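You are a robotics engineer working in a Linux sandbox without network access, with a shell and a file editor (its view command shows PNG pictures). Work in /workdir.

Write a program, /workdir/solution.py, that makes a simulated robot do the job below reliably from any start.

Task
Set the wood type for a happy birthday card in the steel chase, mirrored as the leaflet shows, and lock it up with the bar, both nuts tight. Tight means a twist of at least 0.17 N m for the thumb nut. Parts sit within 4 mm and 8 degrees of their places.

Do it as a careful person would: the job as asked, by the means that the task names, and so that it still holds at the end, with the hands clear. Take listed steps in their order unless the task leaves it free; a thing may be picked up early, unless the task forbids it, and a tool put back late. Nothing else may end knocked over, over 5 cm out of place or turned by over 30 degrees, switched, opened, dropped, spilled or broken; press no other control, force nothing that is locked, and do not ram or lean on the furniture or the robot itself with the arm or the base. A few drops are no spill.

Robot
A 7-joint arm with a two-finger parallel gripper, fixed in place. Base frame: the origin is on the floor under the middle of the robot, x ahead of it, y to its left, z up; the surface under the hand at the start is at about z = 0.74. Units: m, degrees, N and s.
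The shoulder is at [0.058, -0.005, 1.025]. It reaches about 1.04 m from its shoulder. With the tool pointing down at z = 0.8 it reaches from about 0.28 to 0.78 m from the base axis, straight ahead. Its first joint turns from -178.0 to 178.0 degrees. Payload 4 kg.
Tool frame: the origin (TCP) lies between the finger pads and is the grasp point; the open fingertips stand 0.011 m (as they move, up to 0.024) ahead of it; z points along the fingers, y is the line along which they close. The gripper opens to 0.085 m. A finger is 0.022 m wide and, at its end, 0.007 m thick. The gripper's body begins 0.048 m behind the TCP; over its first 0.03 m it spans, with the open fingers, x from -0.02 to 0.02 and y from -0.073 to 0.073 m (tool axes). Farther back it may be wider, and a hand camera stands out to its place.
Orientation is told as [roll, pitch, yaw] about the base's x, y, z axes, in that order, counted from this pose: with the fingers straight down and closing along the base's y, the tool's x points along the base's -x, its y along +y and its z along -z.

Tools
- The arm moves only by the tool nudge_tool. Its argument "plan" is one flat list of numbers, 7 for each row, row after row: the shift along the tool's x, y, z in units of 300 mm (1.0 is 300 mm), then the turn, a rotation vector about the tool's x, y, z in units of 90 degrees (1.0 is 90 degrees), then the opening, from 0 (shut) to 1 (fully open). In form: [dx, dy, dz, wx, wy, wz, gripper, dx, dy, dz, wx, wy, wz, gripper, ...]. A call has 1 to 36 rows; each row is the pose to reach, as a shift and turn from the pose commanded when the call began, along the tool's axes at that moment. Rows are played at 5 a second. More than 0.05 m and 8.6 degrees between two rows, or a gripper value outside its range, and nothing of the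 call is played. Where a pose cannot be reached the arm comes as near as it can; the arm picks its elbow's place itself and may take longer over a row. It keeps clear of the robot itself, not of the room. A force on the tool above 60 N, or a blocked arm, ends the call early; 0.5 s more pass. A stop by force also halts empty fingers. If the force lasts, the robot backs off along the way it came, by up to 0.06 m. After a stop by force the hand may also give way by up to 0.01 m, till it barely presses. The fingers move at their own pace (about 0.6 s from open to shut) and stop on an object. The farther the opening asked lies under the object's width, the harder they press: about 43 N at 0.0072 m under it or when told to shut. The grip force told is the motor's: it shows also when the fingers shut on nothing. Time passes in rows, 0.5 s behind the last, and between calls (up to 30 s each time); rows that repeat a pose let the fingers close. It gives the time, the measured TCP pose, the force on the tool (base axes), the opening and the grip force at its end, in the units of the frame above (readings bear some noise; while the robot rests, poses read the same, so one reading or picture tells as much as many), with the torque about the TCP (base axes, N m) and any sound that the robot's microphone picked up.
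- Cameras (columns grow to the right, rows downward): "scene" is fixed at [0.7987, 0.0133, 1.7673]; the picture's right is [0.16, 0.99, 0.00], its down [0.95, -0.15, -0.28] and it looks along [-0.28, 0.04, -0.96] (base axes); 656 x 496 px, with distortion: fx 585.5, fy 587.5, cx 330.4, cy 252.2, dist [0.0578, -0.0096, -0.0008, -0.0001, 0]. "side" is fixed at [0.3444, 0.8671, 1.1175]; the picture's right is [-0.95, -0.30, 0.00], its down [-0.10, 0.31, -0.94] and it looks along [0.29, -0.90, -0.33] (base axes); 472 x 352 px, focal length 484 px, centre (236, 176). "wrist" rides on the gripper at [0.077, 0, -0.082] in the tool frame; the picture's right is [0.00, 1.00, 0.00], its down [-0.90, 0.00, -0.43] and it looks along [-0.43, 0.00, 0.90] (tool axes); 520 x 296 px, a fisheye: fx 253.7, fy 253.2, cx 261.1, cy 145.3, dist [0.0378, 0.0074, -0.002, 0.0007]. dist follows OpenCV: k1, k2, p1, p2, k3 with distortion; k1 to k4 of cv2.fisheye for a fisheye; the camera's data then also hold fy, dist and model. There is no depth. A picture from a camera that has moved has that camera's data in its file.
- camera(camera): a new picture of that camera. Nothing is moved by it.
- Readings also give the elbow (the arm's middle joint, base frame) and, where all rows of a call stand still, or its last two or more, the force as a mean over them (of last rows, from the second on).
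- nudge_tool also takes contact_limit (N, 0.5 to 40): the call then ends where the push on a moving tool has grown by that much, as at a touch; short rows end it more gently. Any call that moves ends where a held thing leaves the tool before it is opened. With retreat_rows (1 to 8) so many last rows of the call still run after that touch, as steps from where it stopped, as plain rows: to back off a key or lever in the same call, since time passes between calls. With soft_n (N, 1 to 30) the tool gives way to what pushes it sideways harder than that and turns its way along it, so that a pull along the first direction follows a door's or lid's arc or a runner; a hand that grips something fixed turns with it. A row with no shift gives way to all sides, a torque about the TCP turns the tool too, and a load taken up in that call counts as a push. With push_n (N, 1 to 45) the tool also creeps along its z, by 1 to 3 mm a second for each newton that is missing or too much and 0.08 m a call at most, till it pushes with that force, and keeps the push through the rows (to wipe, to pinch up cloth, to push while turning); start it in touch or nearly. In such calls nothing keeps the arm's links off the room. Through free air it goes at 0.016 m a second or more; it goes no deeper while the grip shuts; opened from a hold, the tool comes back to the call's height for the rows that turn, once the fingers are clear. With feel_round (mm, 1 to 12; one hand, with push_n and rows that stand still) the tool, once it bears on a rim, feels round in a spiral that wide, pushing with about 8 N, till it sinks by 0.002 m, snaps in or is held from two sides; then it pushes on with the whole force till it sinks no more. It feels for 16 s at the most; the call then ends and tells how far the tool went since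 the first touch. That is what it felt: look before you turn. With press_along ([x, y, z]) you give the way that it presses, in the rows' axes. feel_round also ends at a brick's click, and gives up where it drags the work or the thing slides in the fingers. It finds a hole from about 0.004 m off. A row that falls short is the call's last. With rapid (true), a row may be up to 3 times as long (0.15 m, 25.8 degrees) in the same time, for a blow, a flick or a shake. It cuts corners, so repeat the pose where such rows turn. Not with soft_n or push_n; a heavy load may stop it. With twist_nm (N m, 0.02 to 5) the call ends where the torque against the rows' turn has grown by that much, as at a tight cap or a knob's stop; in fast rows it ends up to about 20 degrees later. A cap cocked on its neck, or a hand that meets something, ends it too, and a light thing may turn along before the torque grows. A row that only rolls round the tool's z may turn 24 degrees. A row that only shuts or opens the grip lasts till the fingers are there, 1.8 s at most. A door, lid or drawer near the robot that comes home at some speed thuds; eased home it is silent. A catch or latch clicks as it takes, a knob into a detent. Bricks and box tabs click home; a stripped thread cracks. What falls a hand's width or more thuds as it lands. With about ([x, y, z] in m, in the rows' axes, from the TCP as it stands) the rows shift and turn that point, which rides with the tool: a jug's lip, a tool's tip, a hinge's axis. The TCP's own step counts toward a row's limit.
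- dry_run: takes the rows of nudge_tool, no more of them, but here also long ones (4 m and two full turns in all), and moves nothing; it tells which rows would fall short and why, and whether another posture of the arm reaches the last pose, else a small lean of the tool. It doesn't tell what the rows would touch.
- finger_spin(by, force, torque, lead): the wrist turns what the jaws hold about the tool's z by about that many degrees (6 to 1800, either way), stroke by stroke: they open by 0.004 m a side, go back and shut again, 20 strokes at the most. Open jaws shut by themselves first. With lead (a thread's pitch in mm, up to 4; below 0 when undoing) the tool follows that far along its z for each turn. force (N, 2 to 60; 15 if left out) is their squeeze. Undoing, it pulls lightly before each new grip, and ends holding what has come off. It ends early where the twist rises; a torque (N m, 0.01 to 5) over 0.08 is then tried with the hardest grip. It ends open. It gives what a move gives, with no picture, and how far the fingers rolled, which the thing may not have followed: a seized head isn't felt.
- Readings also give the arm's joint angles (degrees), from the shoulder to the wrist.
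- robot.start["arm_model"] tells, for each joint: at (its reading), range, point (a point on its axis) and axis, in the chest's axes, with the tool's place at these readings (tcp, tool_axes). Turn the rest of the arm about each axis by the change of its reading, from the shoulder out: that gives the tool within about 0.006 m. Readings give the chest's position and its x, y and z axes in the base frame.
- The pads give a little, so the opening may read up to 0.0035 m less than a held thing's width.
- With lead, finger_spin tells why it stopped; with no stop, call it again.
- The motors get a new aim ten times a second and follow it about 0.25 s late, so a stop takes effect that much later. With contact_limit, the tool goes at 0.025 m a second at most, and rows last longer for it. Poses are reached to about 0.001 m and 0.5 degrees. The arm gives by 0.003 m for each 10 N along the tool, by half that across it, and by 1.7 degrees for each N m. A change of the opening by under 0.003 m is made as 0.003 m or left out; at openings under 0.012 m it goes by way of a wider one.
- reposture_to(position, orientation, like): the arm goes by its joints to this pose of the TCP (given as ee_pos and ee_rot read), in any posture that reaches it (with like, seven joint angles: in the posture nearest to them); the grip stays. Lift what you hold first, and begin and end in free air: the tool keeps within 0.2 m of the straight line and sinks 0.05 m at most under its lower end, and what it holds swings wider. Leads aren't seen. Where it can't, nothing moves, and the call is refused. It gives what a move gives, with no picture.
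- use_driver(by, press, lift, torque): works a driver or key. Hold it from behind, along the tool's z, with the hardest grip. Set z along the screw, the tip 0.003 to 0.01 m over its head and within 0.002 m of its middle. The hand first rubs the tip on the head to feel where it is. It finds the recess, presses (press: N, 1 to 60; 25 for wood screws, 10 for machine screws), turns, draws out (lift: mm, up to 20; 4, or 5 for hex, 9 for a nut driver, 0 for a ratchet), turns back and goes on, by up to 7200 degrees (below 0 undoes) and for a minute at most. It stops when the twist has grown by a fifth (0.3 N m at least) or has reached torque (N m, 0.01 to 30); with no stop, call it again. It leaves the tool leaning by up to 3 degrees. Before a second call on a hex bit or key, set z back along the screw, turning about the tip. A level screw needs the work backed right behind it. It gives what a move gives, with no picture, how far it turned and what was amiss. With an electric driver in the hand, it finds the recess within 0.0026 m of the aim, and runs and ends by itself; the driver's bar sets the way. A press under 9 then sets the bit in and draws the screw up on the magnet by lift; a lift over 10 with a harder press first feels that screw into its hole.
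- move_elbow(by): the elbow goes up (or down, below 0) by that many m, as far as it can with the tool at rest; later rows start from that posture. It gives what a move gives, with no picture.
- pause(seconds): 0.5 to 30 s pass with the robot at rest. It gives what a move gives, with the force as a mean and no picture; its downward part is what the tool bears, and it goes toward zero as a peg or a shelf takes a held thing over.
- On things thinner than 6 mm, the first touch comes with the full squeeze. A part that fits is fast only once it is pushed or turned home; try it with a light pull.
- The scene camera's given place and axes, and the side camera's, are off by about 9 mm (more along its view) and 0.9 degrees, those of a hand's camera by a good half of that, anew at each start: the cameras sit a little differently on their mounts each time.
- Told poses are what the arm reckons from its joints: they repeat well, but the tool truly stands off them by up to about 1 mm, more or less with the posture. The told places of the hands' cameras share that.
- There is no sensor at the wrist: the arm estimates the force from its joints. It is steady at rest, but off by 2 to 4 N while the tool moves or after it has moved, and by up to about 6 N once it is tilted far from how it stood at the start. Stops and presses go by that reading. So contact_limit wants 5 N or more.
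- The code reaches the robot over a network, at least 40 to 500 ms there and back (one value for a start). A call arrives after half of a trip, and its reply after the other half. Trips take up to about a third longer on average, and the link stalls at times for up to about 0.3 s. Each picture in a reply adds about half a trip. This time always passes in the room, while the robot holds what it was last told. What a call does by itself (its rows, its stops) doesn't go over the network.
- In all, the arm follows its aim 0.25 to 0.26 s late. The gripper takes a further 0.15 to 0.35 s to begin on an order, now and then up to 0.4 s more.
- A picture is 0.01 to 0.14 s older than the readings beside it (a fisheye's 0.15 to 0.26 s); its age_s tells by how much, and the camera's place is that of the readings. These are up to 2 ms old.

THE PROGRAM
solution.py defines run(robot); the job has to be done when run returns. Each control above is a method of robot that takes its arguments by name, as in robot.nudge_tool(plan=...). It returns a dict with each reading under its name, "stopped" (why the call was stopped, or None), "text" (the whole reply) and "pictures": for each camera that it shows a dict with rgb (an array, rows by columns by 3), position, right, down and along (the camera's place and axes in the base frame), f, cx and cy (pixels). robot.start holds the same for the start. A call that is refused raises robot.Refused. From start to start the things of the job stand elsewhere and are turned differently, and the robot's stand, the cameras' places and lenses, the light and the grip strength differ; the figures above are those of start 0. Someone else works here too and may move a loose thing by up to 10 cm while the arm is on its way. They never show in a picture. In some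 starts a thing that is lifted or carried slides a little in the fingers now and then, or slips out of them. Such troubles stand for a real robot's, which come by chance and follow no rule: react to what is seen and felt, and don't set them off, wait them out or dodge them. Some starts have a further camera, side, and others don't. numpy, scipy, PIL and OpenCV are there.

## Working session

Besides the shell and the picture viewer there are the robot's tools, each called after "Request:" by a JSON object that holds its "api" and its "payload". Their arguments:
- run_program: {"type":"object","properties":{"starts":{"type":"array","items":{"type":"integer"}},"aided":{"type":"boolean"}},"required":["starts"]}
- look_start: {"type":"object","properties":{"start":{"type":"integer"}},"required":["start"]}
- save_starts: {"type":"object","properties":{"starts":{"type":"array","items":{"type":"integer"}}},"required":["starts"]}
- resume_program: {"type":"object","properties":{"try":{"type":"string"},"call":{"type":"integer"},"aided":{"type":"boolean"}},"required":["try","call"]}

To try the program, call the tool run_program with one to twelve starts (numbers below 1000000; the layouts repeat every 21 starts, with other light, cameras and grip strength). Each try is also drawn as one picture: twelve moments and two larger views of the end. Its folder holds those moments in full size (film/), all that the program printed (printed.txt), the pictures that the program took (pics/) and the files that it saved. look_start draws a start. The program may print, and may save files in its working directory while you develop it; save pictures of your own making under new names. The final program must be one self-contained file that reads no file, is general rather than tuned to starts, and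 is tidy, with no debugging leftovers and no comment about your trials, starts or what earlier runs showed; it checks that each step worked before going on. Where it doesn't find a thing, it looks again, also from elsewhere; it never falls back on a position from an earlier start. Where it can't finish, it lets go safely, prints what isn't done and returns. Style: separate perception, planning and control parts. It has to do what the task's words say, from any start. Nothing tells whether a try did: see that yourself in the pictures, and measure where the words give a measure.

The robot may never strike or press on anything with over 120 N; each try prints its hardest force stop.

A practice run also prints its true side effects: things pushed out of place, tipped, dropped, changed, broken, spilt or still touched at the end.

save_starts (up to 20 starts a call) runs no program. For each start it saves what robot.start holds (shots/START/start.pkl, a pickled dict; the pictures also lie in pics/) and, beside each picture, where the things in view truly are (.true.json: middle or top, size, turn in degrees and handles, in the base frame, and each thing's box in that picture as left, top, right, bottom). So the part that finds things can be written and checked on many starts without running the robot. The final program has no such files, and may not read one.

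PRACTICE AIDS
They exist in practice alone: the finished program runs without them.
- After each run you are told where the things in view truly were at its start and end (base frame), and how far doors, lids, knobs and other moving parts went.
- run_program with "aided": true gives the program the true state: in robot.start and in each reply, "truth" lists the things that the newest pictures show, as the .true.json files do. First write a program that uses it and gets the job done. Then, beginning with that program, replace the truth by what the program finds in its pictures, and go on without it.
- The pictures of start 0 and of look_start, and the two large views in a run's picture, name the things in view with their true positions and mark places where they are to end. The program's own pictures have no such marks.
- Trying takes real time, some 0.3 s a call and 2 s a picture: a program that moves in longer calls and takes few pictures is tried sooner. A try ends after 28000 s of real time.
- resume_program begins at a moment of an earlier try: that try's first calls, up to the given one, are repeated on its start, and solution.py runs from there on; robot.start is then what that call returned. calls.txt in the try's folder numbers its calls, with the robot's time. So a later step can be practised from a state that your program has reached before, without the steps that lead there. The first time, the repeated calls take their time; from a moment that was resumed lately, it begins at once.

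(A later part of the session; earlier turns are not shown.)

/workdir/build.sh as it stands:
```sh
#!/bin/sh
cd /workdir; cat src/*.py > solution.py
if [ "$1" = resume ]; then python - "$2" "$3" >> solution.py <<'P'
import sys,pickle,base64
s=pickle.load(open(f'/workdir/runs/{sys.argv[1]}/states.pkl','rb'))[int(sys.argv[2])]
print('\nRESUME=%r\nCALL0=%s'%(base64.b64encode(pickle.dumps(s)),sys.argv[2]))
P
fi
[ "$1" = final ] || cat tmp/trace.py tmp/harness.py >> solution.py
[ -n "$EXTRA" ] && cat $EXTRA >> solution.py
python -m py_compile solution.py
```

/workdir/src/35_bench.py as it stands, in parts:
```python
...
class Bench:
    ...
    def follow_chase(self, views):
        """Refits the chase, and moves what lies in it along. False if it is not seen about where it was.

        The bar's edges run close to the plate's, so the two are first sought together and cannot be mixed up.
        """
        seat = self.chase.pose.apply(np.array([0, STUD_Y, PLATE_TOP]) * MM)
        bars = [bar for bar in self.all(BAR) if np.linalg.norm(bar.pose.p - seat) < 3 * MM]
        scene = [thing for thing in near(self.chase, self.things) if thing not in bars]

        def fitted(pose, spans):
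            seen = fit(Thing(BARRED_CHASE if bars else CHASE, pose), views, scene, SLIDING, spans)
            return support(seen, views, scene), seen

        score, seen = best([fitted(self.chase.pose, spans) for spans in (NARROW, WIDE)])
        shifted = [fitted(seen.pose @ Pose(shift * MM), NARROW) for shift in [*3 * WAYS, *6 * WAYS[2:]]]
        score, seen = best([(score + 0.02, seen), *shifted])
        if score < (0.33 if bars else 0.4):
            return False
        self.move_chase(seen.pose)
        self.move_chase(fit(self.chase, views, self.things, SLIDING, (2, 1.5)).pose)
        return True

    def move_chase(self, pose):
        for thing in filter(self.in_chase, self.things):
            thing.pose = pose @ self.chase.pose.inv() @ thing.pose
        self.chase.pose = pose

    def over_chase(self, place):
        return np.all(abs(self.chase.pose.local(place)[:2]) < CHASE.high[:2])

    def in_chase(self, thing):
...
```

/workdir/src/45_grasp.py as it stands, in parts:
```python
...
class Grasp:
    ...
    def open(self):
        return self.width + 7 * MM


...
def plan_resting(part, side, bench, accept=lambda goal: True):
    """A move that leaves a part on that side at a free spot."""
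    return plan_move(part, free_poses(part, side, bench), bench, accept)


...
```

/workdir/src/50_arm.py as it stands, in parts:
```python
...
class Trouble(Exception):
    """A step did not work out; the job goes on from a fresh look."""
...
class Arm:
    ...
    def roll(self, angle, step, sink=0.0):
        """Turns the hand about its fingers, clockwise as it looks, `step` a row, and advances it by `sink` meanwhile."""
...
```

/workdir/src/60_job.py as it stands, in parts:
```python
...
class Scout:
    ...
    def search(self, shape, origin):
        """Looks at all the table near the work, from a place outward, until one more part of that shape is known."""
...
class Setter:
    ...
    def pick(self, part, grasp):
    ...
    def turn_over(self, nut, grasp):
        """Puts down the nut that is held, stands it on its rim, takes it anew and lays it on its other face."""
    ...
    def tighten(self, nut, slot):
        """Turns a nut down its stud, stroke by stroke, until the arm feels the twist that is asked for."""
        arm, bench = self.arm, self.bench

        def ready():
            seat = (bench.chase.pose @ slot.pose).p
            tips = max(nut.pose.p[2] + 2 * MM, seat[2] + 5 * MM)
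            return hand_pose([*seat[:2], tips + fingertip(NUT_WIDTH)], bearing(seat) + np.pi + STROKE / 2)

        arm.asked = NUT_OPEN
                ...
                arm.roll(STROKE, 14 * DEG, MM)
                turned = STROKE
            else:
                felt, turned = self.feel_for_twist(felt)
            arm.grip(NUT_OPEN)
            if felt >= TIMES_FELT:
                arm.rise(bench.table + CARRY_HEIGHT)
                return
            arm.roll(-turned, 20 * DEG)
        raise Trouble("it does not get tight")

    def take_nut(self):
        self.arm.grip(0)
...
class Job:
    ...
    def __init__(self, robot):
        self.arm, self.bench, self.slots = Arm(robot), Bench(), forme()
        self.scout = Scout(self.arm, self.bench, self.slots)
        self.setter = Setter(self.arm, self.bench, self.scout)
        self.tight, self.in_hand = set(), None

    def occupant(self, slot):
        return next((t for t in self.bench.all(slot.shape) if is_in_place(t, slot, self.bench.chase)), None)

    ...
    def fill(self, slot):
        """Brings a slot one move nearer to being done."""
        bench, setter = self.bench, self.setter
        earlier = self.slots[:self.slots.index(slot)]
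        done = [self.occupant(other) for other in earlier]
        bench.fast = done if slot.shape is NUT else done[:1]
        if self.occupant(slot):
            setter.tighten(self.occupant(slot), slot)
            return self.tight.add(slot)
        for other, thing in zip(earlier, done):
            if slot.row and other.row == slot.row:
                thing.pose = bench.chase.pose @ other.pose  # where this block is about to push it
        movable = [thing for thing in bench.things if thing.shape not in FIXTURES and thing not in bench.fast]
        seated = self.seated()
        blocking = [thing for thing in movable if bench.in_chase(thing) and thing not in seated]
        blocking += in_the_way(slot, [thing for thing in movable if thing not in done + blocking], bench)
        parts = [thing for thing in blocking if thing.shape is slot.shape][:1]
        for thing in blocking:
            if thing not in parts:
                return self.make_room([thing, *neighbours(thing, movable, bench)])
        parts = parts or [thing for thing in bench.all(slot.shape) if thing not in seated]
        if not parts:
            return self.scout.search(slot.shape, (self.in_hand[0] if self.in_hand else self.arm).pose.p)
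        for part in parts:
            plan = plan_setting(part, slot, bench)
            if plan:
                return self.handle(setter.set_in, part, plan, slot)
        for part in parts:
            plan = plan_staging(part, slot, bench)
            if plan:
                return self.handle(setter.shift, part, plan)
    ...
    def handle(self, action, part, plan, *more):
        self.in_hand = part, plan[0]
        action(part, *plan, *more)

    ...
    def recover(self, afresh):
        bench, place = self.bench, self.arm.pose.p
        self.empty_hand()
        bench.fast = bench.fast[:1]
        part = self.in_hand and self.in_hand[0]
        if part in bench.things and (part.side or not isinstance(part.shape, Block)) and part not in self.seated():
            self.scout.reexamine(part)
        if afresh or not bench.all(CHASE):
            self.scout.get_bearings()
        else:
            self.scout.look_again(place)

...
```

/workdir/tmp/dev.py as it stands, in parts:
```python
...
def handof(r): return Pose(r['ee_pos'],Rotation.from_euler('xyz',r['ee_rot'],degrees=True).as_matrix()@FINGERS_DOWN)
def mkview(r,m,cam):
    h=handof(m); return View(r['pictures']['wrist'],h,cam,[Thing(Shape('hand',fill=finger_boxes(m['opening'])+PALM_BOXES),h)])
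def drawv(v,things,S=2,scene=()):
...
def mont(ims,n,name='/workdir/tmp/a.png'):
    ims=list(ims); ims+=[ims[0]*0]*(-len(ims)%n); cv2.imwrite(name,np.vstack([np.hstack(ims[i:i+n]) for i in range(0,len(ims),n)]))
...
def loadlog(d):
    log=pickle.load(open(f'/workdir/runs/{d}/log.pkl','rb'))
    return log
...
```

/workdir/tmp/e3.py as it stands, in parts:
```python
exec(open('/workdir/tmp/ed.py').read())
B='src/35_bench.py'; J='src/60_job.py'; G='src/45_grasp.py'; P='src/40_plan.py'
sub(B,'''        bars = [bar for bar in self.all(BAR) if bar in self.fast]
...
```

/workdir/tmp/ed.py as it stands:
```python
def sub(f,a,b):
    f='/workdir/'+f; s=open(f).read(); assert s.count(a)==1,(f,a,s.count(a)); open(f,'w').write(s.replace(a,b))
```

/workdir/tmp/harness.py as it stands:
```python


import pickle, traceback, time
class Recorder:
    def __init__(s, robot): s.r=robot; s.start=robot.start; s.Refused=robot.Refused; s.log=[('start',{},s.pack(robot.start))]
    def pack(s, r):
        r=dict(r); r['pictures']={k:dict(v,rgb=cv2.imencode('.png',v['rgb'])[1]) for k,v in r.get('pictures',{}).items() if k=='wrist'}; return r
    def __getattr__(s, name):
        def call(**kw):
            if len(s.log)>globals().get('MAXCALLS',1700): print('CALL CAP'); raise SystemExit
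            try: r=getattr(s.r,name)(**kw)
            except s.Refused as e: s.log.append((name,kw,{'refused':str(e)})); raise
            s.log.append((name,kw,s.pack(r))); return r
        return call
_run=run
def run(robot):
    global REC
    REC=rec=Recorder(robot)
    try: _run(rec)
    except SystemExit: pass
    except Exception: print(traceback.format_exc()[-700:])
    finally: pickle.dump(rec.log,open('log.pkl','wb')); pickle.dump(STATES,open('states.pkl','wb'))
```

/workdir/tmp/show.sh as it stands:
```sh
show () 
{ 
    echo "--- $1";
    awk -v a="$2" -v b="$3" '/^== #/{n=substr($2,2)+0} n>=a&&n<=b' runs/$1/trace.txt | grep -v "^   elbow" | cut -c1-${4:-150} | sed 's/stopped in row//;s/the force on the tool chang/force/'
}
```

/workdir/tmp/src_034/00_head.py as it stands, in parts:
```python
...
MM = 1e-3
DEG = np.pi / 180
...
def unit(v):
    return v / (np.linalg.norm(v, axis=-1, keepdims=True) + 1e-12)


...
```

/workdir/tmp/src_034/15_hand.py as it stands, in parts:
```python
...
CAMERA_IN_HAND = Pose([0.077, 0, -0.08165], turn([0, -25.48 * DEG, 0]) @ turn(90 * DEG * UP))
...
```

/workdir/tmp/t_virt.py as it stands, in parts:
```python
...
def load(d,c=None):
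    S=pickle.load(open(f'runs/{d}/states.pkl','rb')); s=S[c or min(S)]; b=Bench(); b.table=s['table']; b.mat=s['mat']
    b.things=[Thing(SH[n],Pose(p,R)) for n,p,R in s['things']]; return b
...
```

```bash
cd /workdir; cat > tmp/e4.py <<'E'
exec(open('/workdir/tmp/ed.py').read())
J='src/60_job.py'
sub(J,'''(self.in_hand[0] if self.in_hand else self.arm).pose.p)''','''self.last_place)''')
sub(J,'''        self.tight, self.in_hand = set(), None
''','''        self.tight, self.in_hand, self.last_place = set(), (None, None), self.arm.pose.p
''')
sub(J,'''        self.in_hand = part, plan[0]
''','''        self.in_hand, self.last_place = (part, plan[0]), part.pose.p
''')
sub(J,'''        part = self.in_hand and self.in_hand[0]
''','''        part, self.in_hand = self.in_hand[0], (None, None)
''')
sub(J,'''        if self.occupant(slot):
            setter.tighten(self.occupant(slot), slot)
            return self.tight.add(slot)
''','''        nut = self.occupant(slot)
        if nut and setter.tighten(nut, slot):
            return self.tight.add(slot)
        if nut:
            return self.handle(setter.take_off, nut, plan_resting(nut, 0, bench)[:1])
''')
sub(J,'''        """Turns a nut down its stud, stroke by stroke, until the arm feels the twist that is asked for."""''',
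'''        """Turns a nut down its stud, stroke by stroke, until the arm feels the twist asked for; False if it never does."""''')
sub(J,'''                return
            arm.roll(-turned, 20 * DEG)
        raise Trouble("it does not get tight")
''','''                return True
            arm.roll(-turned, 20 * DEG)
        return False

    def take_off(self, nut, grasp):
        """Lifts a nut that only spins on its stud off that, and turns it over."""
        self.pick(nut, grasp)
        self.turn_over(nut, grasp)
        raise Trouble("it does not get tight")
''')
E
python tmp/e4.py; ./build.sh; cat > tmp/t7.py <<'E'
exec(open('/workdir/tmp/dev.py').read())
import re
for d in sys.argv[1:]:
    T=open(f'/workdir/runs/{d}/trace.txt').read()
    print(d); print('\n'.join(l[:120] for l in T.split('\n') if re.search('examined (spacer|bar)|recover #|the spacer$',l))[:1500])
E
python tmp/t7.py 034_start44; . tmp/show.sh; show 034_start44 50 140 130 | head -70
```

```text
034_start44
== #55 t78 the spacer
  recover #63 
== #71 t127 the spacer
  recover #79 
== #87 t164 the spacer
== #98 t189 the spacer
== #109 t214 the spacer
  recover #110 afresh
== #176 t336 the spacer
  recover #181 
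== #188 t356 the spacer
  recover #191 
== #198 t377 the spacer
  recover #201 afresh
== #267 t500 the spacer
  recover #298 
== #311 t574 the spacer
--- 034_start44
== #55 t78 the spacer
   confirm spacer True 0.73 moved 0.1 0.2 -0.0 0.0 -0.0 0.0 
   #60 picked at 673.7 53.1 761.8 side 0 slant 0 w 18.0 open 18.0 grasp 0.0 0.0 29.6 tilt 0 j 7.2 54.6 5.3 64.8 -5.1 61.1 -90.8
   DROP -40.7 66.7 41.8 0.1 0.3 -87.3
  !! TROUBLE #63 test drop
  recover #63 
   adopt [('spacer', 1, '8', '629.1 35.7 762.9')] ['1.71', '1.40', '0.96', '0.84', '0.84', '0.82'] doubt ['spacer']
   adopt [] ['0.68', '0.66', '0.50', '0.49', '0.43', '0.42'] doubt ['I']
   missing []
== #71 t127 the spacer
   confirm spacer True 0.77 moved -0.3 0.3 0.0 -0.0 0.0 0.1 
   #76 picked at 628.8 36.1 762.9 side 1 slant 8 w 15.0 open 14.8 grasp 0.0 23.7 7.5 tilt 90 j -9.4 51.9 -16.0 73.8 5.2 57.8 -27.0
   DROP 268.5 -158.2 51.2 72.2 -64.5 -64.1
  !! TROUBLE #79 test drop
  recover #79 
   adopt [('spacer', 1, '2', '417.4 -206.8 750.8')] ['1.62', '1.27', '1.13', '0.95', '0.92', '0.72'] doubt []
   adopt [] ['0.61', '0.51', '0.49', '0.44', '0.44', '0.43'] doubt ['I']
   missing []
== #87 t164 the spacer
   confirm spacer True 0.85 moved -0.4 0.5 -0.0 0.0 0.0 0.5 
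   #92 picked at 417.0 -206.3 750.8 side 1 slant 2 w 15.0 open 15.1 grasp -12.5 21.7 7.5 tilt 90 j -31.3 54.0 -11.9 79.4 15.2 76.7
   in hand: ('0.3 -0.2 1.0 -0.2 -1.3 -0.1', '0.68')
   confirm spacer True 0.80 moved -1.0 0.7 -0.0 0.0 0.0 -0.8 
== #98 t189 the spacer
   confirm spacer True 0.88 moved -1.4 0.6 -0.0 -0.1 0.0 -1.1 
   #103 picked at 357.4 -268.9 822.0 side 2 slant 0 w 18.0 open 18.0 grasp -22.4 0.0 27.9 tilt 60 j -39.7 48.1 5.9 75.4 -4.0 86.7 
   in hand: ('0.3 -0.1 -0.1 0.0 0.2 -0.1', '0.77')
   confirm spacer True 0.90 moved 0.5 0.5 0.0 -0.0 0.0 -0.2 
== #109 t214 the spacer
   #110 move STOP out of reach at 465.4 -128.6 812.0 F 1.1 -1.3 1.0
  !! TROUBLE #110 out of reach
  recover #110 afresh
   #112 move STOP out of reach at 465.5 -128.7 819.8 F 1.1 -0.3 -0.4
   adopt [('chase', 0, '0', '528.3 -19.2 751.5')] ['2.05', '0.61', '0.61', '0.58', '0.58'] doubt []
   adopt [('tray', 0, '0', '599.4 -274.2 745.9'), ('tray', 0, '0', '600.0 275.2 745.9')] ['1.70', '1.57', '0.68', '0.67', '0.67', 
   adopt [('board', 0, '0', '688.9 16.2 747.4')] ['1.24', '0.63'] doubt []
   confirm tray True 0.80 moved 0.0 -0.4 -0.1 -0.0 0.1 -0.1 
   confirm board True 0.50 moved 0.0 -0.4 -0.1 0.0 -0.0 0.1 
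   confirm tray True 0.84 moved -0.2 -0.1 -0.1 -0.0 -0.0 0.1 
   adopt [('bar', 0, '0', '719.3 19.4 764.5')] ['1.66', '1.40', '0.97', '0.91', '0.72', '0.68'] doubt []
   adopt [('spacer', 1, '0', '368.5 -267.5 749.4')] ['1.52', '1.51', '1.19', '1.05', '0.92', '0.83'] doubt []
   adopt [('nut', 0, '0', '649.1 126.1 751.3')] ['1.65', '1.35', '0.65'] doubt ['nut']
   adopt [('E', 0, '0', '659.7 327.0 756.9'), ('I', 0, '0', '659.5 223.0 756.9'), ('D', 0, '0', '539.6 275.1 756.9')] ['0.85', '0.
   adopt [('nut', 0, '0', '645.5 -152.6 745.4')] ['0.74'] doubt []
   examined nut 645.5 -152.4 745.3 5 -> [('nut', 0)]
known chase leaflet tray tray board bar spacer nut E I D A H T B Y P * R * A H P Y L nut | missing [] table 740.4
   missing []
```

```bash
cd /workdir; cat tmp/x_drop2.py > tmp/x_d3.py; echo "MAXCALLS=2200" >> tmp/x_d3.py; EXTRA=tmp/x_d3.py ./build.sh
```

```text
(no output)
```

Request:
{"api": "run_program", "payload": {"starts": [44,52,55,45], "aided": true}}

```text
start 44: the program ran to its end; ended at 6001 s after 2200 calls; force stops 0; side effects: none; picture: runs/035_start44/film.png
truly, at the start (base frame, m): type chase middle [0.529, -0.02, 0.751], turned -94.0 degrees; daisy block middle [0.6, 0.327, 0.757], turned -87.0 degrees; letter h block middle [0.54, 0.223, 0.757], turned -89.0 degrees; letter a block middle [0.6, 0.275, 0.757], turned -92.0 degrees; letter p block middle [0.54, 0.327, 0.757], turned -93.0 degrees; letter p block middle [0.599, -0.305, 0.757], turned -18.0 degrees; letter y block middle [0.6, 0.223, 0.757], turned -90.0 degrees; daisy block middle [0.6, -0.223, 0.757], turned -90.0 degrees; letter b block middle [0.534, -0.335, 0.757], turned 6.0 degrees; letter i block middle [0.66, 0.223, 0.757], turned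 -91.0 degrees; letter r block middle [0.543, -0.207, 0.757], turned -91.0 degrees; letter t block middle [0.675, 0.26, 0.757], turned -106.0 degrees; letter h block middle [0.65, -0.338, 0.757], turned -38.0 degrees; letter d block middle [0.54, 0.275, 0.757], turned -91.0 degrees; letter a block middle [0.523, -0.276, 0.757], turned 90.0 degrees; letter y block middle [0.712, -0.173, 0.752], turned 76.0 degrees
truly, at the end (base frame, m): type chase middle [0.529, -0.02, 0.751], turned -94.0 degrees; daisy block middle [0.567, 0.047, 0.758], turned -94.0 degrees; letter h block middle [0.56, -0.064, 0.758], turned -94.0 degrees; letter a block middle [0.561, -0.042, 0.758], turned -94.0 degrees; letter p block middle [0.562, -0.021, 0.758], turned -94.0 degrees; letter p block middle [0.564, 0.001, 0.758], turned -94.0 degrees; letter y block middle [0.565, 0.022, 0.758], turned -94.0 degrees; daisy block middle [0.558, -0.089, 0.758], turned 86.0 degrees; letter b block middle [0.506, -0.089, 0.758], turned -94.0 degrees; letter i block middle [0.504, -0.071, 0.758], turned -94.0 degrees; letter r block middle [0.507, -0.054, 0.758], turned -94.0 degrees; letter t block middle [0.509, -0.032, 0.758], turned -94.0 degrees; letter h block middle [0.51, -0.011, 0.758], turned -94.0 degrees; letter d block middle [0.511, 0.011, 0.758], turned -94.0 degrees; letter a block middle [0.512, 0.032, 0.758], turned -94.0 degrees; letter y block middle [0.513, 0.054, 0.758], turned -94.0 degrees
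#63 the spacer trouble: test drop
#79 the spacer trouble: test drop
#132 Y in the top row trouble: test drop
#251 staged Y
#262 staged Y
#274 staged Y
#282 Y in the bottom row trouble: it is no longer held as it was
#326 A in the bottom row trouble: test drop
#350 A in the bottom row trouble: stopped in row 17: the held thing left the tool; the command
#381 staged A
#392 staged A
#488 B in the bottom row trouble: test drop
#517 staged B
#530 staged B
#560 the bar trouble: test drop
#1479 * in the top row trouble: it is not to be found
CALL CAP

start 52: the program ran to its end; ended at 5222 s after 2200 calls; force stops 0; side effects: none; picture: runs/035_start52/film.png
truly, at the start (base frame, m): type chase middle [0.519, 0.05, 0.751], turned -65.0 degrees; daisy block middle [0.65, 0.377, 0.757], turned -87.0 degrees; letter h block middle [0.59, 0.273, 0.757], turned -89.0 degrees; letter a block middle [0.65, 0.325, 0.757], turned -92.0 degrees; letter p block middle [0.59, 0.377, 0.757], turned -93.0 degrees; letter p block middle [0.664, -0.282, 0.757], turned 11.0 degrees; letter y block middle [0.65, 0.273, 0.757], turned -90.0 degrees; daisy block middle [0.65, -0.173, 0.757], turned -90.0 degrees; letter b block middle [0.649, -0.229, 0.757], turned -41.0 degrees; letter i block middle [0.71, 0.273, 0.757], turned -91.0 degrees; letter r block middle [0.59, -0.173, 0.757], turned -89.0 degrees; letter t block middle [0.71, 0.325, 0.757], turned -93.0 degrees; letter h block middle [0.713, -0.272, 0.757], turned -63.0 degrees; letter d block middle [0.59, 0.325, 0.757], turned -91.0 degrees; letter a block middle [0.59, -0.225, 0.757], turned -87.0 degrees; letter y block middle [0.773, -0.133, 0.752], turned 86.0 degrees
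truly, at the end (base frame, m): type chase middle [0.519, 0.05, 0.751], turned -65.0 degrees; daisy block middle [0.521, 0.127, 0.758], turned 115.0 degrees; letter h block middle [0.567, 0.027, 0.758], turned -65.0 degrees; letter a block middle [0.558, 0.046, 0.758], turned -65.0 degrees; letter p block middle [0.54, 0.085, 0.758], turned -65.0 degrees; letter p block middle [0.549, 0.066, 0.758], turned -65.0 degrees; letter y block middle [0.531, 0.105, 0.758], turned -65.0 degrees; daisy block middle [0.579, 0.002, 0.758], turned 115.0 degrees; letter b block middle [0.649, -0.229, 0.757], turned -41.0 degrees; letter i block middle [0.71, 0.273, 0.757], turned -91.0 degrees; letter r block middle [0.59, -0.173, 0.757], turned -89.0 degrees; letter t block middle [0.604, 0.057, 0.759], turned -133.0 degrees; letter h block middle [0.499, 0.047, 0.758], turned -64.0 degrees; letter d block middle [0.49, 0.069, 0.758], turned -65.0 degrees; letter a block middle [0.481, 0.088, 0.758], turned -65.0 degrees; letter y block middle [0.471, 0.108, 0.758], turned -65.0 degrees
#63 the spacer trouble: test drop
#93 staged spacer
#105 staged spacer
#113 the spacer trouble: test drop
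#142 staged spacer
#153 staged spacer
#164 staged spacer
#176 staged spacer
#212 Y in the top row trouble: test drop
#244 P in the top row trouble: test drop
#287 P in the top row trouble: test drop
#299 recovery trouble: out of reach
#301 recovery trouble: out of reach
#378 staged P
#503 T in the bottom row trouble: test drop
#1156 T in the bottom row trouble: it is not to be found
#1792 T in the bottom row trouble: it is not where it was
CALL CAP

start 55: the program ran to its end; ended at 4858 s after 2200 calls; force stops 0; side effects: sort r is still touched; picture: runs/035_start55/film.png
truly, at the start (base frame, m): type chase middle [0.518, 0.055, 0.751], turned -172.0 degrees; daisy block middle [0.65, 0.427, 0.757], turned -87.0 degrees; letter h block middle [0.59, 0.323, 0.757], turned -89.0 degrees; letter a block middle [0.65, 0.375, 0.757], turned -92.0 degrees; letter p block middle [0.581, 0.444, 0.757], turned 9.0 degrees; letter p block middle [0.645, -0.237, 0.757], turned -102.0 degrees; letter y block middle [0.65, 0.323, 0.757], turned -90.0 degrees; daisy block middle [0.66, -0.135, 0.757], turned -99.0 degrees; letter b block middle [0.585, -0.228, 0.757], turned -101.0 degrees; letter i block middle [0.71, 0.323, 0.757], turned -91.0 degrees; letter r block middle [0.718, -0.24, 0.757], turned -21.0 degrees; letter t block middle [0.71, 0.375, 0.757], turned -93.0 degrees; letter h block middle [0.653, -0.186, 0.757], turned -97.0 degrees; letter d block middle [0.575, 0.381, 0.757], turned -152.0 degrees; letter a block middle [0.593, -0.177, 0.757], turned -96.0 degrees; letter y block middle [0.72, -0.144, 0.757], turned -100.0 degrees
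truly, at the end (base frame, m): type chase middle [0.518, 0.055, 0.751], turned -172.0 degrees; daisy block middle [0.591, 0.031, 0.758], turned 8.0 degrees; letter h block middle [0.481, 0.016, 0.758], turned 8.0 degrees; letter a block middle [0.502, 0.019, 0.758], turned -172.0 degrees; letter p block middle [0.524, 0.022, 0.758], turned -172.0 degrees; letter p block middle [0.545, 0.025, 0.758], turned -172.0 degrees; letter y block middle [0.587, 0.084, 0.758], turned -172.0 degrees; daisy block middle [0.456, 0.013, 0.758], turned 8.0 degrees; letter b block middle [0.585, -0.228, 0.757], turned -101.0 degrees; letter i block middle [0.71, 0.323, 0.757], turned -91.0 degrees; letter r block middle [0.474, 0.07, 0.771], turned -173.0 degrees; letter t block middle [0.501, 0.073, 0.758], turned -172.0 degrees; letter h block middle [0.523, 0.075, 0.758], turned -172.0 degrees; letter d block middle [0.544, 0.079, 0.758], turned -172.0 degrees; letter a block middle [0.565, 0.082, 0.758], turned -172.0 degrees; letter y block middle [0.566, 0.028, 0.758], turned -172.0 degrees
#90 Y in the top row trouble: test drop
#132 P in the top row trouble: test drop
#542 P in the top row trouble: it is not to be found
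#1022 P in the top row trouble: it is not to be found
#1490 P in the top row trouble: it is not to be found
#1827 staged P
#1838 staged P
#1849 P in the top row trouble: it did not stay as it was put down
#1864 P in the top row trouble: test drop
#1922 * in the top row trouble: test drop
#1954 staged *
#1966 staged *
#1992 staged Y
#2004 staged Y
#2012 Y in the bottom row trouble: test drop
#2070 H in the bottom row trouble: test drop
#2124 P in the top row trouble: stopped in row 7: the held thing left the tool; the commande
#2158 T in the bottom row trouble: test drop
#2191 staged R
CALL CAP

start 45: the program ran to its end; ended at 3536 s after 2172 calls; force stops 0; side effects: none; picture: runs/035_start45/film.png
truly, at the start (base frame, m): type chase middle [0.592, -0.04, 0.751], turned -92.0 degrees; daisy block middle [0.65, 0.277, 0.757], turned -87.0 degrees; letter h block middle [0.59, 0.173, 0.757], turned -89.0 degrees; letter a block middle [0.65, 0.225, 0.757], turned -92.0 degrees; letter p block middle [0.59, 0.277, 0.757], turned -93.0 degrees; letter p block middle [0.647, -0.391, 0.757], turned 17.0 degrees; letter y block middle [0.641, 0.181, 0.757], turned -138.0 degrees; daisy block middle [0.65, -0.273, 0.757], turned -90.0 degrees; letter b block middle [0.59, -0.377, 0.757], turned -92.0 degrees; letter i block middle [0.71, 0.173, 0.757], turned -91.0 degrees; letter r block middle [0.57, -0.258, 0.757], turned 168.0 degrees; letter t block middle [0.71, 0.225, 0.757], turned -93.0 degrees; letter h block middle [0.65, -0.325, 0.757], turned -88.0 degrees; letter d block middle [0.59, 0.225, 0.757], turned -91.0 degrees; letter a block middle [0.578, -0.333, 0.757], turned 170.0 degrees; letter y block middle [0.71, -0.273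, 0.757], turned -91.0 degrees
truly, at the end (base frame, m): type chase middle [0.592, -0.04, 0.751], turned -92.0 degrees; daisy block middle [0.628, 0.028, 0.758], turned -92.0 degrees; letter h block middle [0.625, -0.083, 0.758], turned -92.0 degrees; letter a block middle [0.625, -0.061, 0.758], turned -92.0 degrees; letter p block middle [0.626, -0.04, 0.758], turned -91.0 degrees; letter p block middle [0.626, -0.018, 0.758], turned -92.0 degrees; letter y block middle [0.627, 0.003, 0.758], turned -92.0 degrees; daisy block middle [0.624, -0.108, 0.758], turned 89.0 degrees; letter b block middle [0.572, -0.11, 0.758], turned -91.0 degrees; letter i block middle [0.572, -0.092, 0.758], turned -92.0 degrees; letter r block middle [0.573, -0.075, 0.758], turned -92.0 degrees; letter t block middle [0.573, -0.053, 0.758], turned -92.0 degrees; letter h block middle [0.574, -0.032, 0.758], turned -92.0 degrees; letter d block middle [0.575, -0.01, 0.758], turned -92.0 degrees; letter a block middle [0.575, 0.011, 0.758], turned -92.0 degrees; letter y block middle [0.576, 0.033, 0.758], turned -92.0 degrees
#63 the spacer trouble: test drop
#115 Y in the top row trouble: test drop
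#163 P in the top row trouble: test drop
#230 staged P
#253 A in the top row trouble: test drop
#327 A in the bottom row trouble: test drop
#451 the bar trouble: test drop
#493 the bar trouble: test drop
#576 the left nut trouble: test drop
#599 the left nut trouble: test drop
#646 the left nut trouble: it does not go in
#969 the right nut trouble: it is not to be found
#1137 the right nut trouble: it is not to be found
#1306 the right nut trouble: it is not to be found
#1475 the right nut trouble: it is not to be found
#1643 the right nut trouble: it is not to be found
#1811 the right nut trouble: it is not to be found
#1980 the right nut trouble: it is not to be found
#2169 the right nut trouble: it is not to be found
Stopped (it is not to be found). Not done: the right nut.
```

```bash
cd /workdir; . tmp/show.sh; show 035_start44 545 600 150 | head -40; echo; show 035_start45 560 700 140 | head -70
```

```text
--- 035_start44
== #552 t972 the bar
   confirm bar True 0.66 moved 0.1 -0.9 -0.0 -0.0 -0.0 -0.1 
   #557 picked at 719.4 19.2 764.9 side 0 slant 0 w 38.8 open 39.9 grasp 0.0 2.0 32.5 tilt 0 j 3.2 60.3 4.3 51.3 -3.9 68.5 7.6
   DROP 0.6 0.3 42.4 0.1 -0.3 -0.1
  !! TROUBLE #560 test drop
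  recover #560 
   chase True 0.84 -0.1 0.0 -0.0 -0.0 -0.0 0.0
   confirm * False 0.43 moved 0.0 0.0 0.0 0.0 0.0 0.0 slot -68.7 82.1 -0.0 -0.0 0.0 0.1
   confirm Y False 0.29 moved 0.0 0.0 0.0 0.0 0.0 0.0 slot -43.9 81.8 -0.0 0.0 -0.0 0.6
   confirm P False 0.23 moved 0.0 0.0 0.0 0.0 0.0 0.0 slot -22.5 81.7 -0.0 0.0 -0.0 0.2
   confirm P False 0.30 moved 0.0 0.0 0.0 0.0 0.0 0.0 slot -1.3 81.8 -0.0 0.0 -0.0 -0.1
   confirm A False 0.42 moved 0.0 0.0 0.0 0.0 0.0 0.0 slot 20.4 82.1 -0.1 0.0 -0.0 -0.9
   confirm H False 0.38 moved 0.0 0.0 0.0 0.0 0.0 0.0 slot 42.0 81.9 -0.0 0.0 -0.0 0.1
   confirm * False 0.35 moved 0.0 0.0 0.0 0.0 0.0 0.0 slot 67.0 81.9 -0.1 -0.0 0.0 -0.0
   review dropped ['*', 'Y', 'P', 'P', 'A', 'H', '*']
   adopt [] ['1.18', '1.01', '0.93', '0.85'] doubt ['bar', 'bar']
   examined bar 549.3 -8.9 779.6 5 -> []
   examined bar 593.8 -16.0 764.7 5 -> []
   suspects * [(3, '571.2 -121.5 773.1'), (1, '632.0 109.4 760.2'), (1, '578.3 87.5 760.6')]
   examined * 571.2 -121.5 773.1 5 -> []
   examined * 632.0 109.4 760.2 5 -> []
   examined * 578.3 87.5 760.6 5 -> []
   suspects H [(5, '570.6 -122.6 765.9'), (1, '632.9 113.7 758.4'), (5, '515.6 71.2 742.0')]
   examined H 570.6 -122.6 765.9 5 -> []
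   examined H 632.9 113.7 758.4 5 -> []
   missing ['*', 'Y', 'P', 'A', 'H', 'bar', 'nut']

--- 035_start45
== #568 t1014 the left nut
   confirm nut True 0.76 moved 0.1 -0.0 0.0 0.0 0.0 0.0 
   #573 picked at 698.2 -200.3 745.6 side 0 slant 0 w 24.0 open 24.9 grasp 0.0 -2.0 29.1 tilt 0 j -25.7 65.7 -24.3 47.3 23.4 70.6 106.3
   DROP 157.9 91.8 35.4 -0.1 0.1 31.9
  !! TROUBLE #576 test drop
  recover #576 
   chase True 0.83 -0.2 0.1 0.0 0.0 0.0 0.0
   missing ['nut']
   chase True 0.81 0.2 0.1 -0.0 -0.0 0.0 -0.1
== #590 t1055 the left nut
   confirm nut True 0.87 moved -0.4 0.0 -0.0 -0.0 0.0 -4.4 
   #595 picked at 692.9 76.1 751.7 side 0 slant 35 w 24.0 open 24.9 grasp 2.9 -0.0 29.0 tilt 7 j -4.9 48.2 -23.3 97.7 71.6 22.5 102.6
   DROP 226.7 14.6 36.0 -0.5 -2.2 74.6
  !! TROUBLE #599 test drop
  recover #599 
   chase True 0.86 -0.2 0.1 0.1 0.0 0.0 0.1
   adopt [('nut', 0, '0', '577.3 -152.0 751.4')] ['1.68', '0.85', '0.56', '0.55'] doubt []
   adopt [] ['0.60', '0.54', '0.54', '0.53', '0.53', '0.52'] doubt ['L']
   missing ['nut']
   chase True 0.87 0.1 -0.1 -0.0 0.0 0.0 -0.1
== #613 t1099 the left nut
   confirm nut True 0.76 moved -0.5 -0.1 0.0 -0.0 0.0 0.0 slot 232.1 35.9 -7.1 -0.1 -0.0 -88.7
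   #618 move  at 232.4 36.3 13.2 -0.1 0.0 -88.7 F 0.2 2.1 -1.2
   #618 picked at 577.7 -152.3 751.3 side 0 slant 0 w 24.0 open 24.9 grasp 0.0 0.0 29.1 tilt 0 j -31.0 49.6 -25.5 84.8 24.8 51.0 87.5
   in hand: ('0.0 -0.2 0.3 -0.1 0.6 0.0', '0.72')
   chase True 0.93 -0.8 -1.1 -0.0 0.0 0.0 -0.5
   #621 move  at -0.1 -0.5 13.4 0.2 -0.0 -59.9 F 0.4 2.0 -0.5
   #622 move  at 0.3 -0.7 0.5 0.2 -0.0 -59.9 F -1.9 0.8 -1.0
   in hand: ('0.0 0.1 0.1 -0.0 0.5 0.0', '0.80')
   chase True 0.94 1.1 0.7 0.0 0.0 0.0 0.5
   #626 move  at 0.4 -0.7 13.2 0.2 -0.1 -60.1 F -0.4 1.6 0.7
   #627 move  at 0.1 -0.2 -0.2 0.2 -0.1 -60.1 F -0.7 1.7 0.8
   in hand: ('-0.0 0.0 -0.0 0.1 0.1 -0.0', '0.89')
   confirm nut True 0.84 moved -0.2 -0.3 0.0 0.0 -0.0 0.0 
  !! TROUBLE #646 it does not go in
  recover #646 afresh
   adopt [('nut', 0, '0', '480.0 133.8 745.4')] ['0.81'] doubt []
   examined nut 479.8 134.7 745.0 5 -> [('nut', 0)]
   adopt [('chase', 0, '0', '592.7 -39.0 751.5')] ['1.57', '0.68', '0.65', '0.65', '0.59'] doubt []
   adopt [('tray', 0, '0', '650.7 -323.9 745.8'), ('tray', 0, '0', '650.1 225.6 745.8')] ['1.89', '1.85', '0.77', '0.76', '0.73'] doubt []
   adopt [('board', 0, '0', '743.3 -49.3 747.4')] ['1.69', '0.62'] doubt []
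   confirm tray True 0.87 moved -0.3 -0.5 -0.1 0.0 0.0 0.0 
   confirm board True 0.67 moved 4.7 -0.6 -0.1 0.0 -0.0 -0.0 
   confirm tray True 0.89 moved 0.2 0.0 -0.0 -0.1 0.1 0.0 
   adopt [('nut', 0, '0', '480.1 133.4 745.2')] ['1.69', '0.69'] doubt []
   adopt [('E', 0, '0', '710.1 277.7 756.9'), ('L', 0, '0', '710.3 -324.5 756.9')] ['0.90', '0.85', '0.52', '0.50', '0.50', '0.47'] doubt []
known chase leaflet spacer * Y P P A H * Y A D H T R I B bar tray tray board nut E L | missing ['nut'] table 740.3
   missing ['nut']
   chase True 0.83 0.2 0.1 0.0 -0.0 0.0 0.0
```

View /workdir/runs/035_start45/film.png

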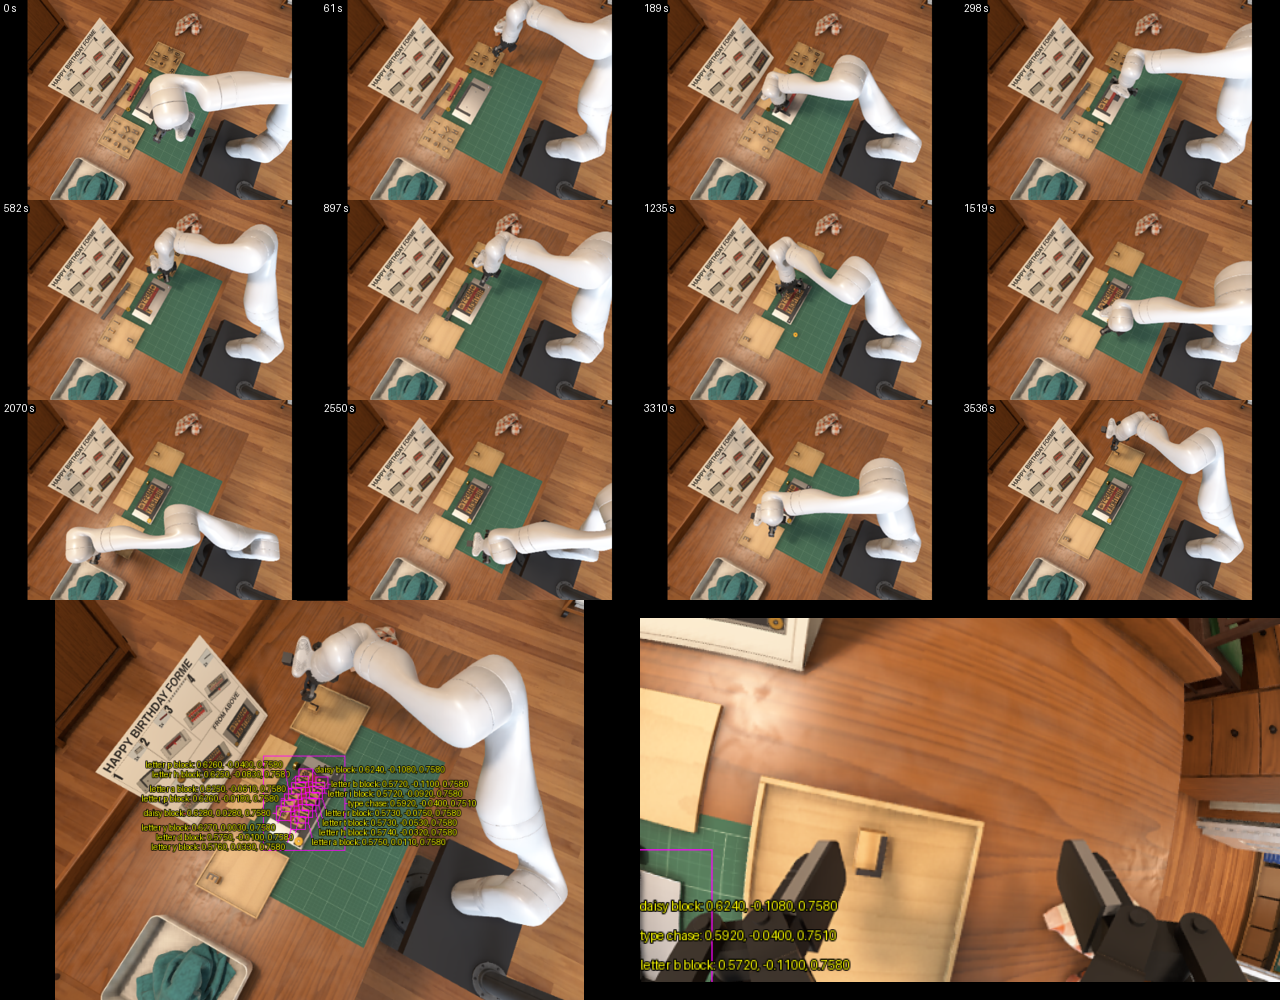

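```bash
cd /workdir; cat > tmp/t2b.py <<'E'
exec(open('/workdir/tmp/dev.py').read())
ims=[]
for spec in sys.argv[1:]:
    d,cs=spec.split(':'); log=loadlog(d)
    for c in map(int,cs.split(',')):
        while log[c][0]!='camera': c+=1
        im=cv2.imdecode(log[c][2]['pictures']['wrist']['rgb'],1)[:,:,::-1].copy(); cv2.putText(im,d[-2:]+' #%d'%c,(5,20),0,0.6,(255,255,255),2); ims.append(im)
    del log
mont(ims,2 if len(ims)<7 else 3)
E
timeout 400 python -u tmp/t2b.py 035_start45:578,580,586 035_start44:562,564,566 035_start52:505,507,509 035_start55:134,136,138; . tmp/show.sh; show 035_start52 495 503 150 | head -24; show 035_start55 124 132 150 | head -24
```

```text
--- 035_start52
== #495 t1099 T in the bottom row
   confirm T True 0.85 moved -0.0 0.1 -0.0 -0.0 0.0 -0.3 
   #500 picked at 709.2 324.7 756.9 side 0 slant 0 w 34.0 open 34.0 grasp 5.4 0.0 37.4 tilt 7 j 18.9 72.1 -21.8 28.7 14.7 77.5 58.6
   DROP -20.3 34.9 41.7 -0.0 -0.3 -3.3
  !! TROUBLE #503 test drop
  recover #503 
   chase True 0.90 -0.4 -0.4 -0.2 0.0 -0.0 -0.0
   adopt [] ['0.59', '0.51', '0.51', '0.50', '0.50', '0.49'] doubt ['I']
   suspects T [(5, '600.9 60.2 749.2'), (1, '724.8 245.7 752.2'), (1, '549.5 -126.4 761.9')]
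   examined T 600.9 60.2 749.2 5 -> []
   examined T 724.8 245.7 752.2 5 -> []
   examined T 549.5 -126.4 761.9 5 -> []
   adopt [('I', 0, '0', '680.2 257.9 781.1')] ['0.79', '0.66', '0.49', '0.46', '0.46', '0.45'] doubt ['Y']
   suspects T [(1, '682.5 238.1 780.2'), (1, '468.2 109.8 780.2')]
   examined T 682.5 238.1 780.2 5 -> []
   examined T 468.2 109.8 780.2 5 -> []
   missing ['T']
--- 035_start55
```

View /workdir/tmp/a.png

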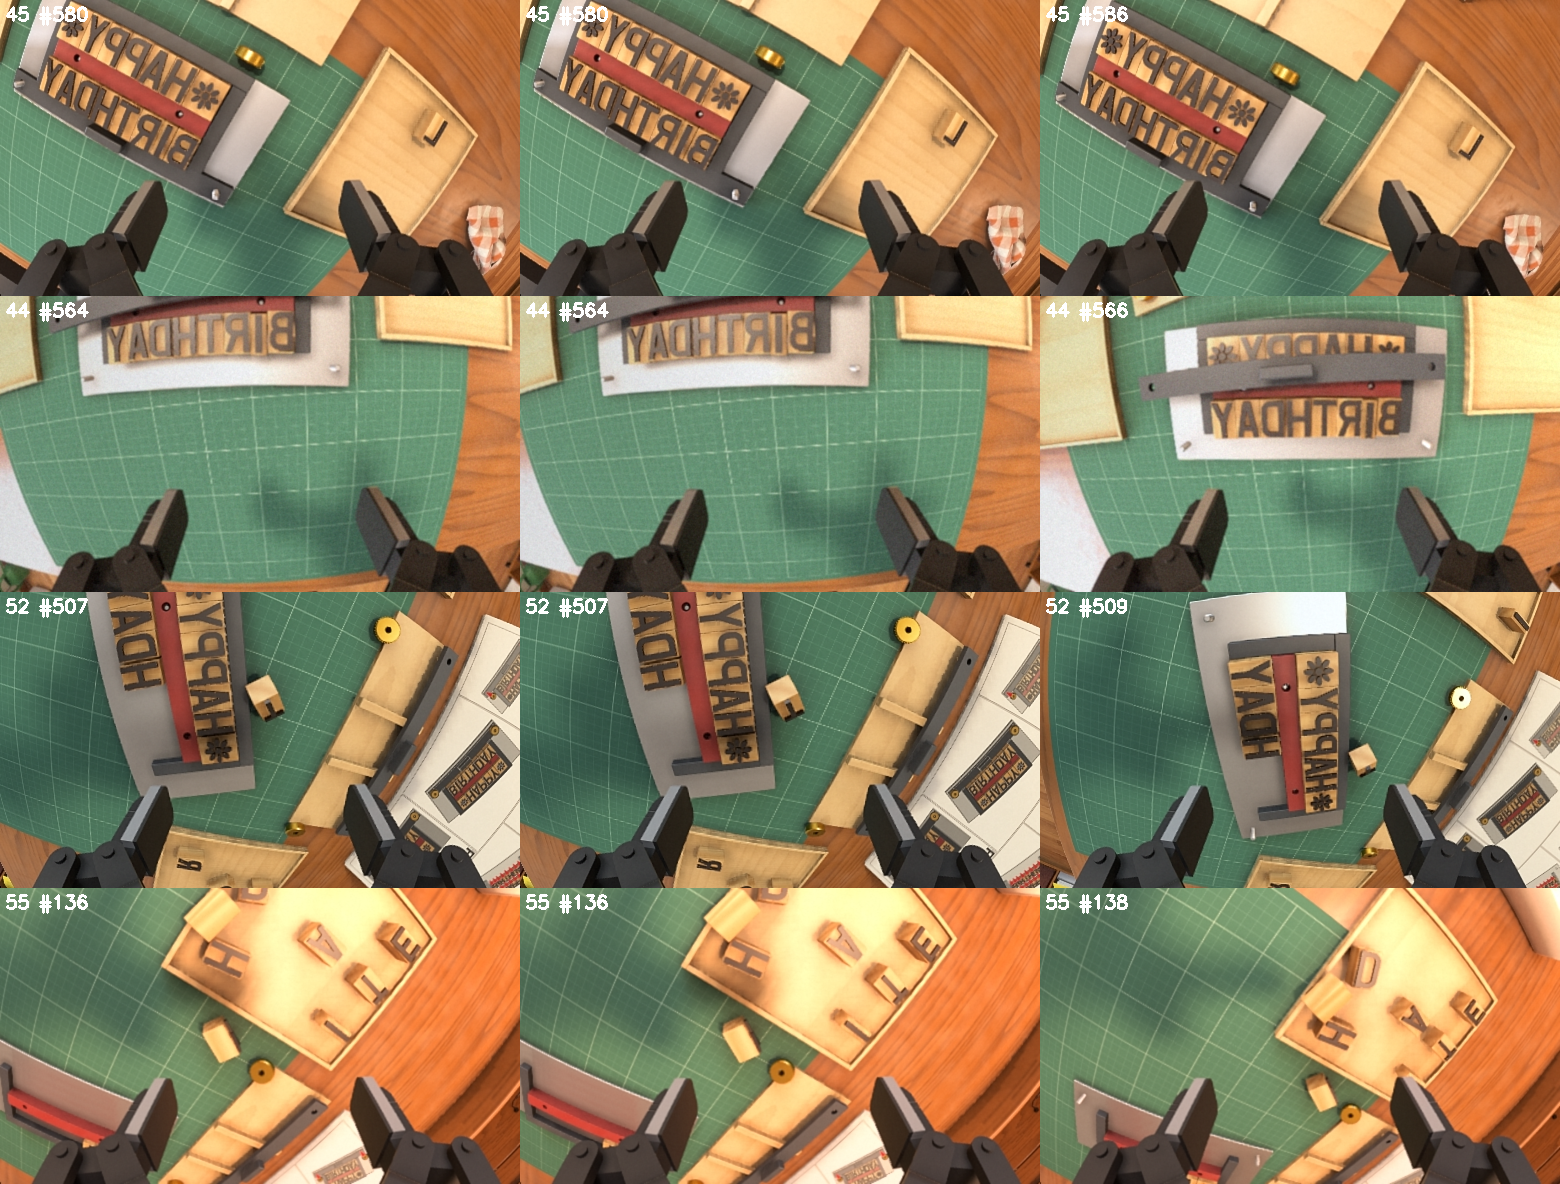

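```bash
cd /workdir; ls -l --time-style=+%H:%M runs/035_start*/log.pkl | awk '{print $5,$6,$7}'; cat > tmp/mkset.py <<'E'
exec(open('/workdir/tmp/dev.py').read())
import re,os
out=[]
for d in sys.argv[2:]:
    T=open(f'/workdir/runs/{d}/trace.txt').read()
    ex=re.findall(r'examined (\S+) (\S+) (\S+) (\S+) (\d) -> (.*)',T)
    if not ex: continue
    log=loadlog(d); S=pickle.load(open(f'/workdir/runs/{d}/states.pkl','rb'))
    cams=[];m=None
    for i,(n,k,r) in enumerate(log):
        if n=='camera': cams.append((i,m))
        elif 'ee_pos' in r: m=r
    eyes=[handof(m)@CAMERA_IN_HAND for i,m in cams]; dirs=[e.R@unit(np.array([0,-0.15,1])) for e in eyes]
    j=0; seen=[]
    for name,x,y,z,n,res in ex:
        X=np.array([x,y,z],float)*MM; n=int(n)
        k=next((k for k in range(j,len(cams)) if min(np.linalg.norm(eyes[k].p+q*dirs[k]-X) for q in (0.16,0.21,0.28))<0.003),None)
        if k is None or n<3: continue
        j=k+n; call=cams[k][0]; ss=[c for c in S if c<=call]
        if not ss: continue
        st=S[max(ss)]
        truth=[t for c,_ in cams[k:k+n] for t in log[c][2].get('truth',[]) if 'chase' not in t['name']]
        truth=list({(t['name'],tuple(t['centre'])):t for t in truth}.values())
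        near_=[t for t in truth if np.linalg.norm(np.array(t['centre'])[:2]-X[:2])<0.028]
        key=(name,np.round(X[:2]/0.015).tolist(),[t['centre'] for t in near_])
        if key in seen: continue
        seen.append(key)
        out.append(dict(d=d,call=call,name=name,X=X,res=res,state=st,truth=truth,views=[(log[c][2],{q:m[q] for q in ('ee_pos','ee_rot','opening')}) for c,m in cams[k:k+n]]))
    print(d,len(ex),len(out),flush=True); del log
pickle.dump(out,open(sys.argv[1],'wb'))
E
timeout 550 python -u tmp/mkset.py tmp/exset.pkl $(cd runs; ls -d 03[045]_* 02[789]_*); ls -la tmp/exset.pkl
```

```text
261899472 17:12 runs/035_start44/log.pkl
222466971 16:32 runs/035_start45/log.pkl
250840177 16:41 runs/035_start52/log.pkl
229768049 16:43 runs/035_start55/log.pkl
027_start28 4 3
027_start31 7 7
028_start37 9 16
028_start38 1 17
028_start40 2 19
028_start73 1 20
029_start43 3 22
029_start44 6 25
029_start45 9 33
029_start46 18 47
029_start48 25 66
029_start49 1 67
030_start43 62 97
030_start44 11 102
030_start45 2 104
030_start46 3 107
030_start48 6 113
034_start43 17 130
034_start44 2 131
034_start46 24 144
034_start49 7 151
034_start52 36 183
034_start55 59 239
035_start44 146 346
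035_start45 18 357
035_start52 143 457
035_start55 113 521
-rw-r--r-- 1 agent agent 632101735 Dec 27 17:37 tmp/exset.pkl
```

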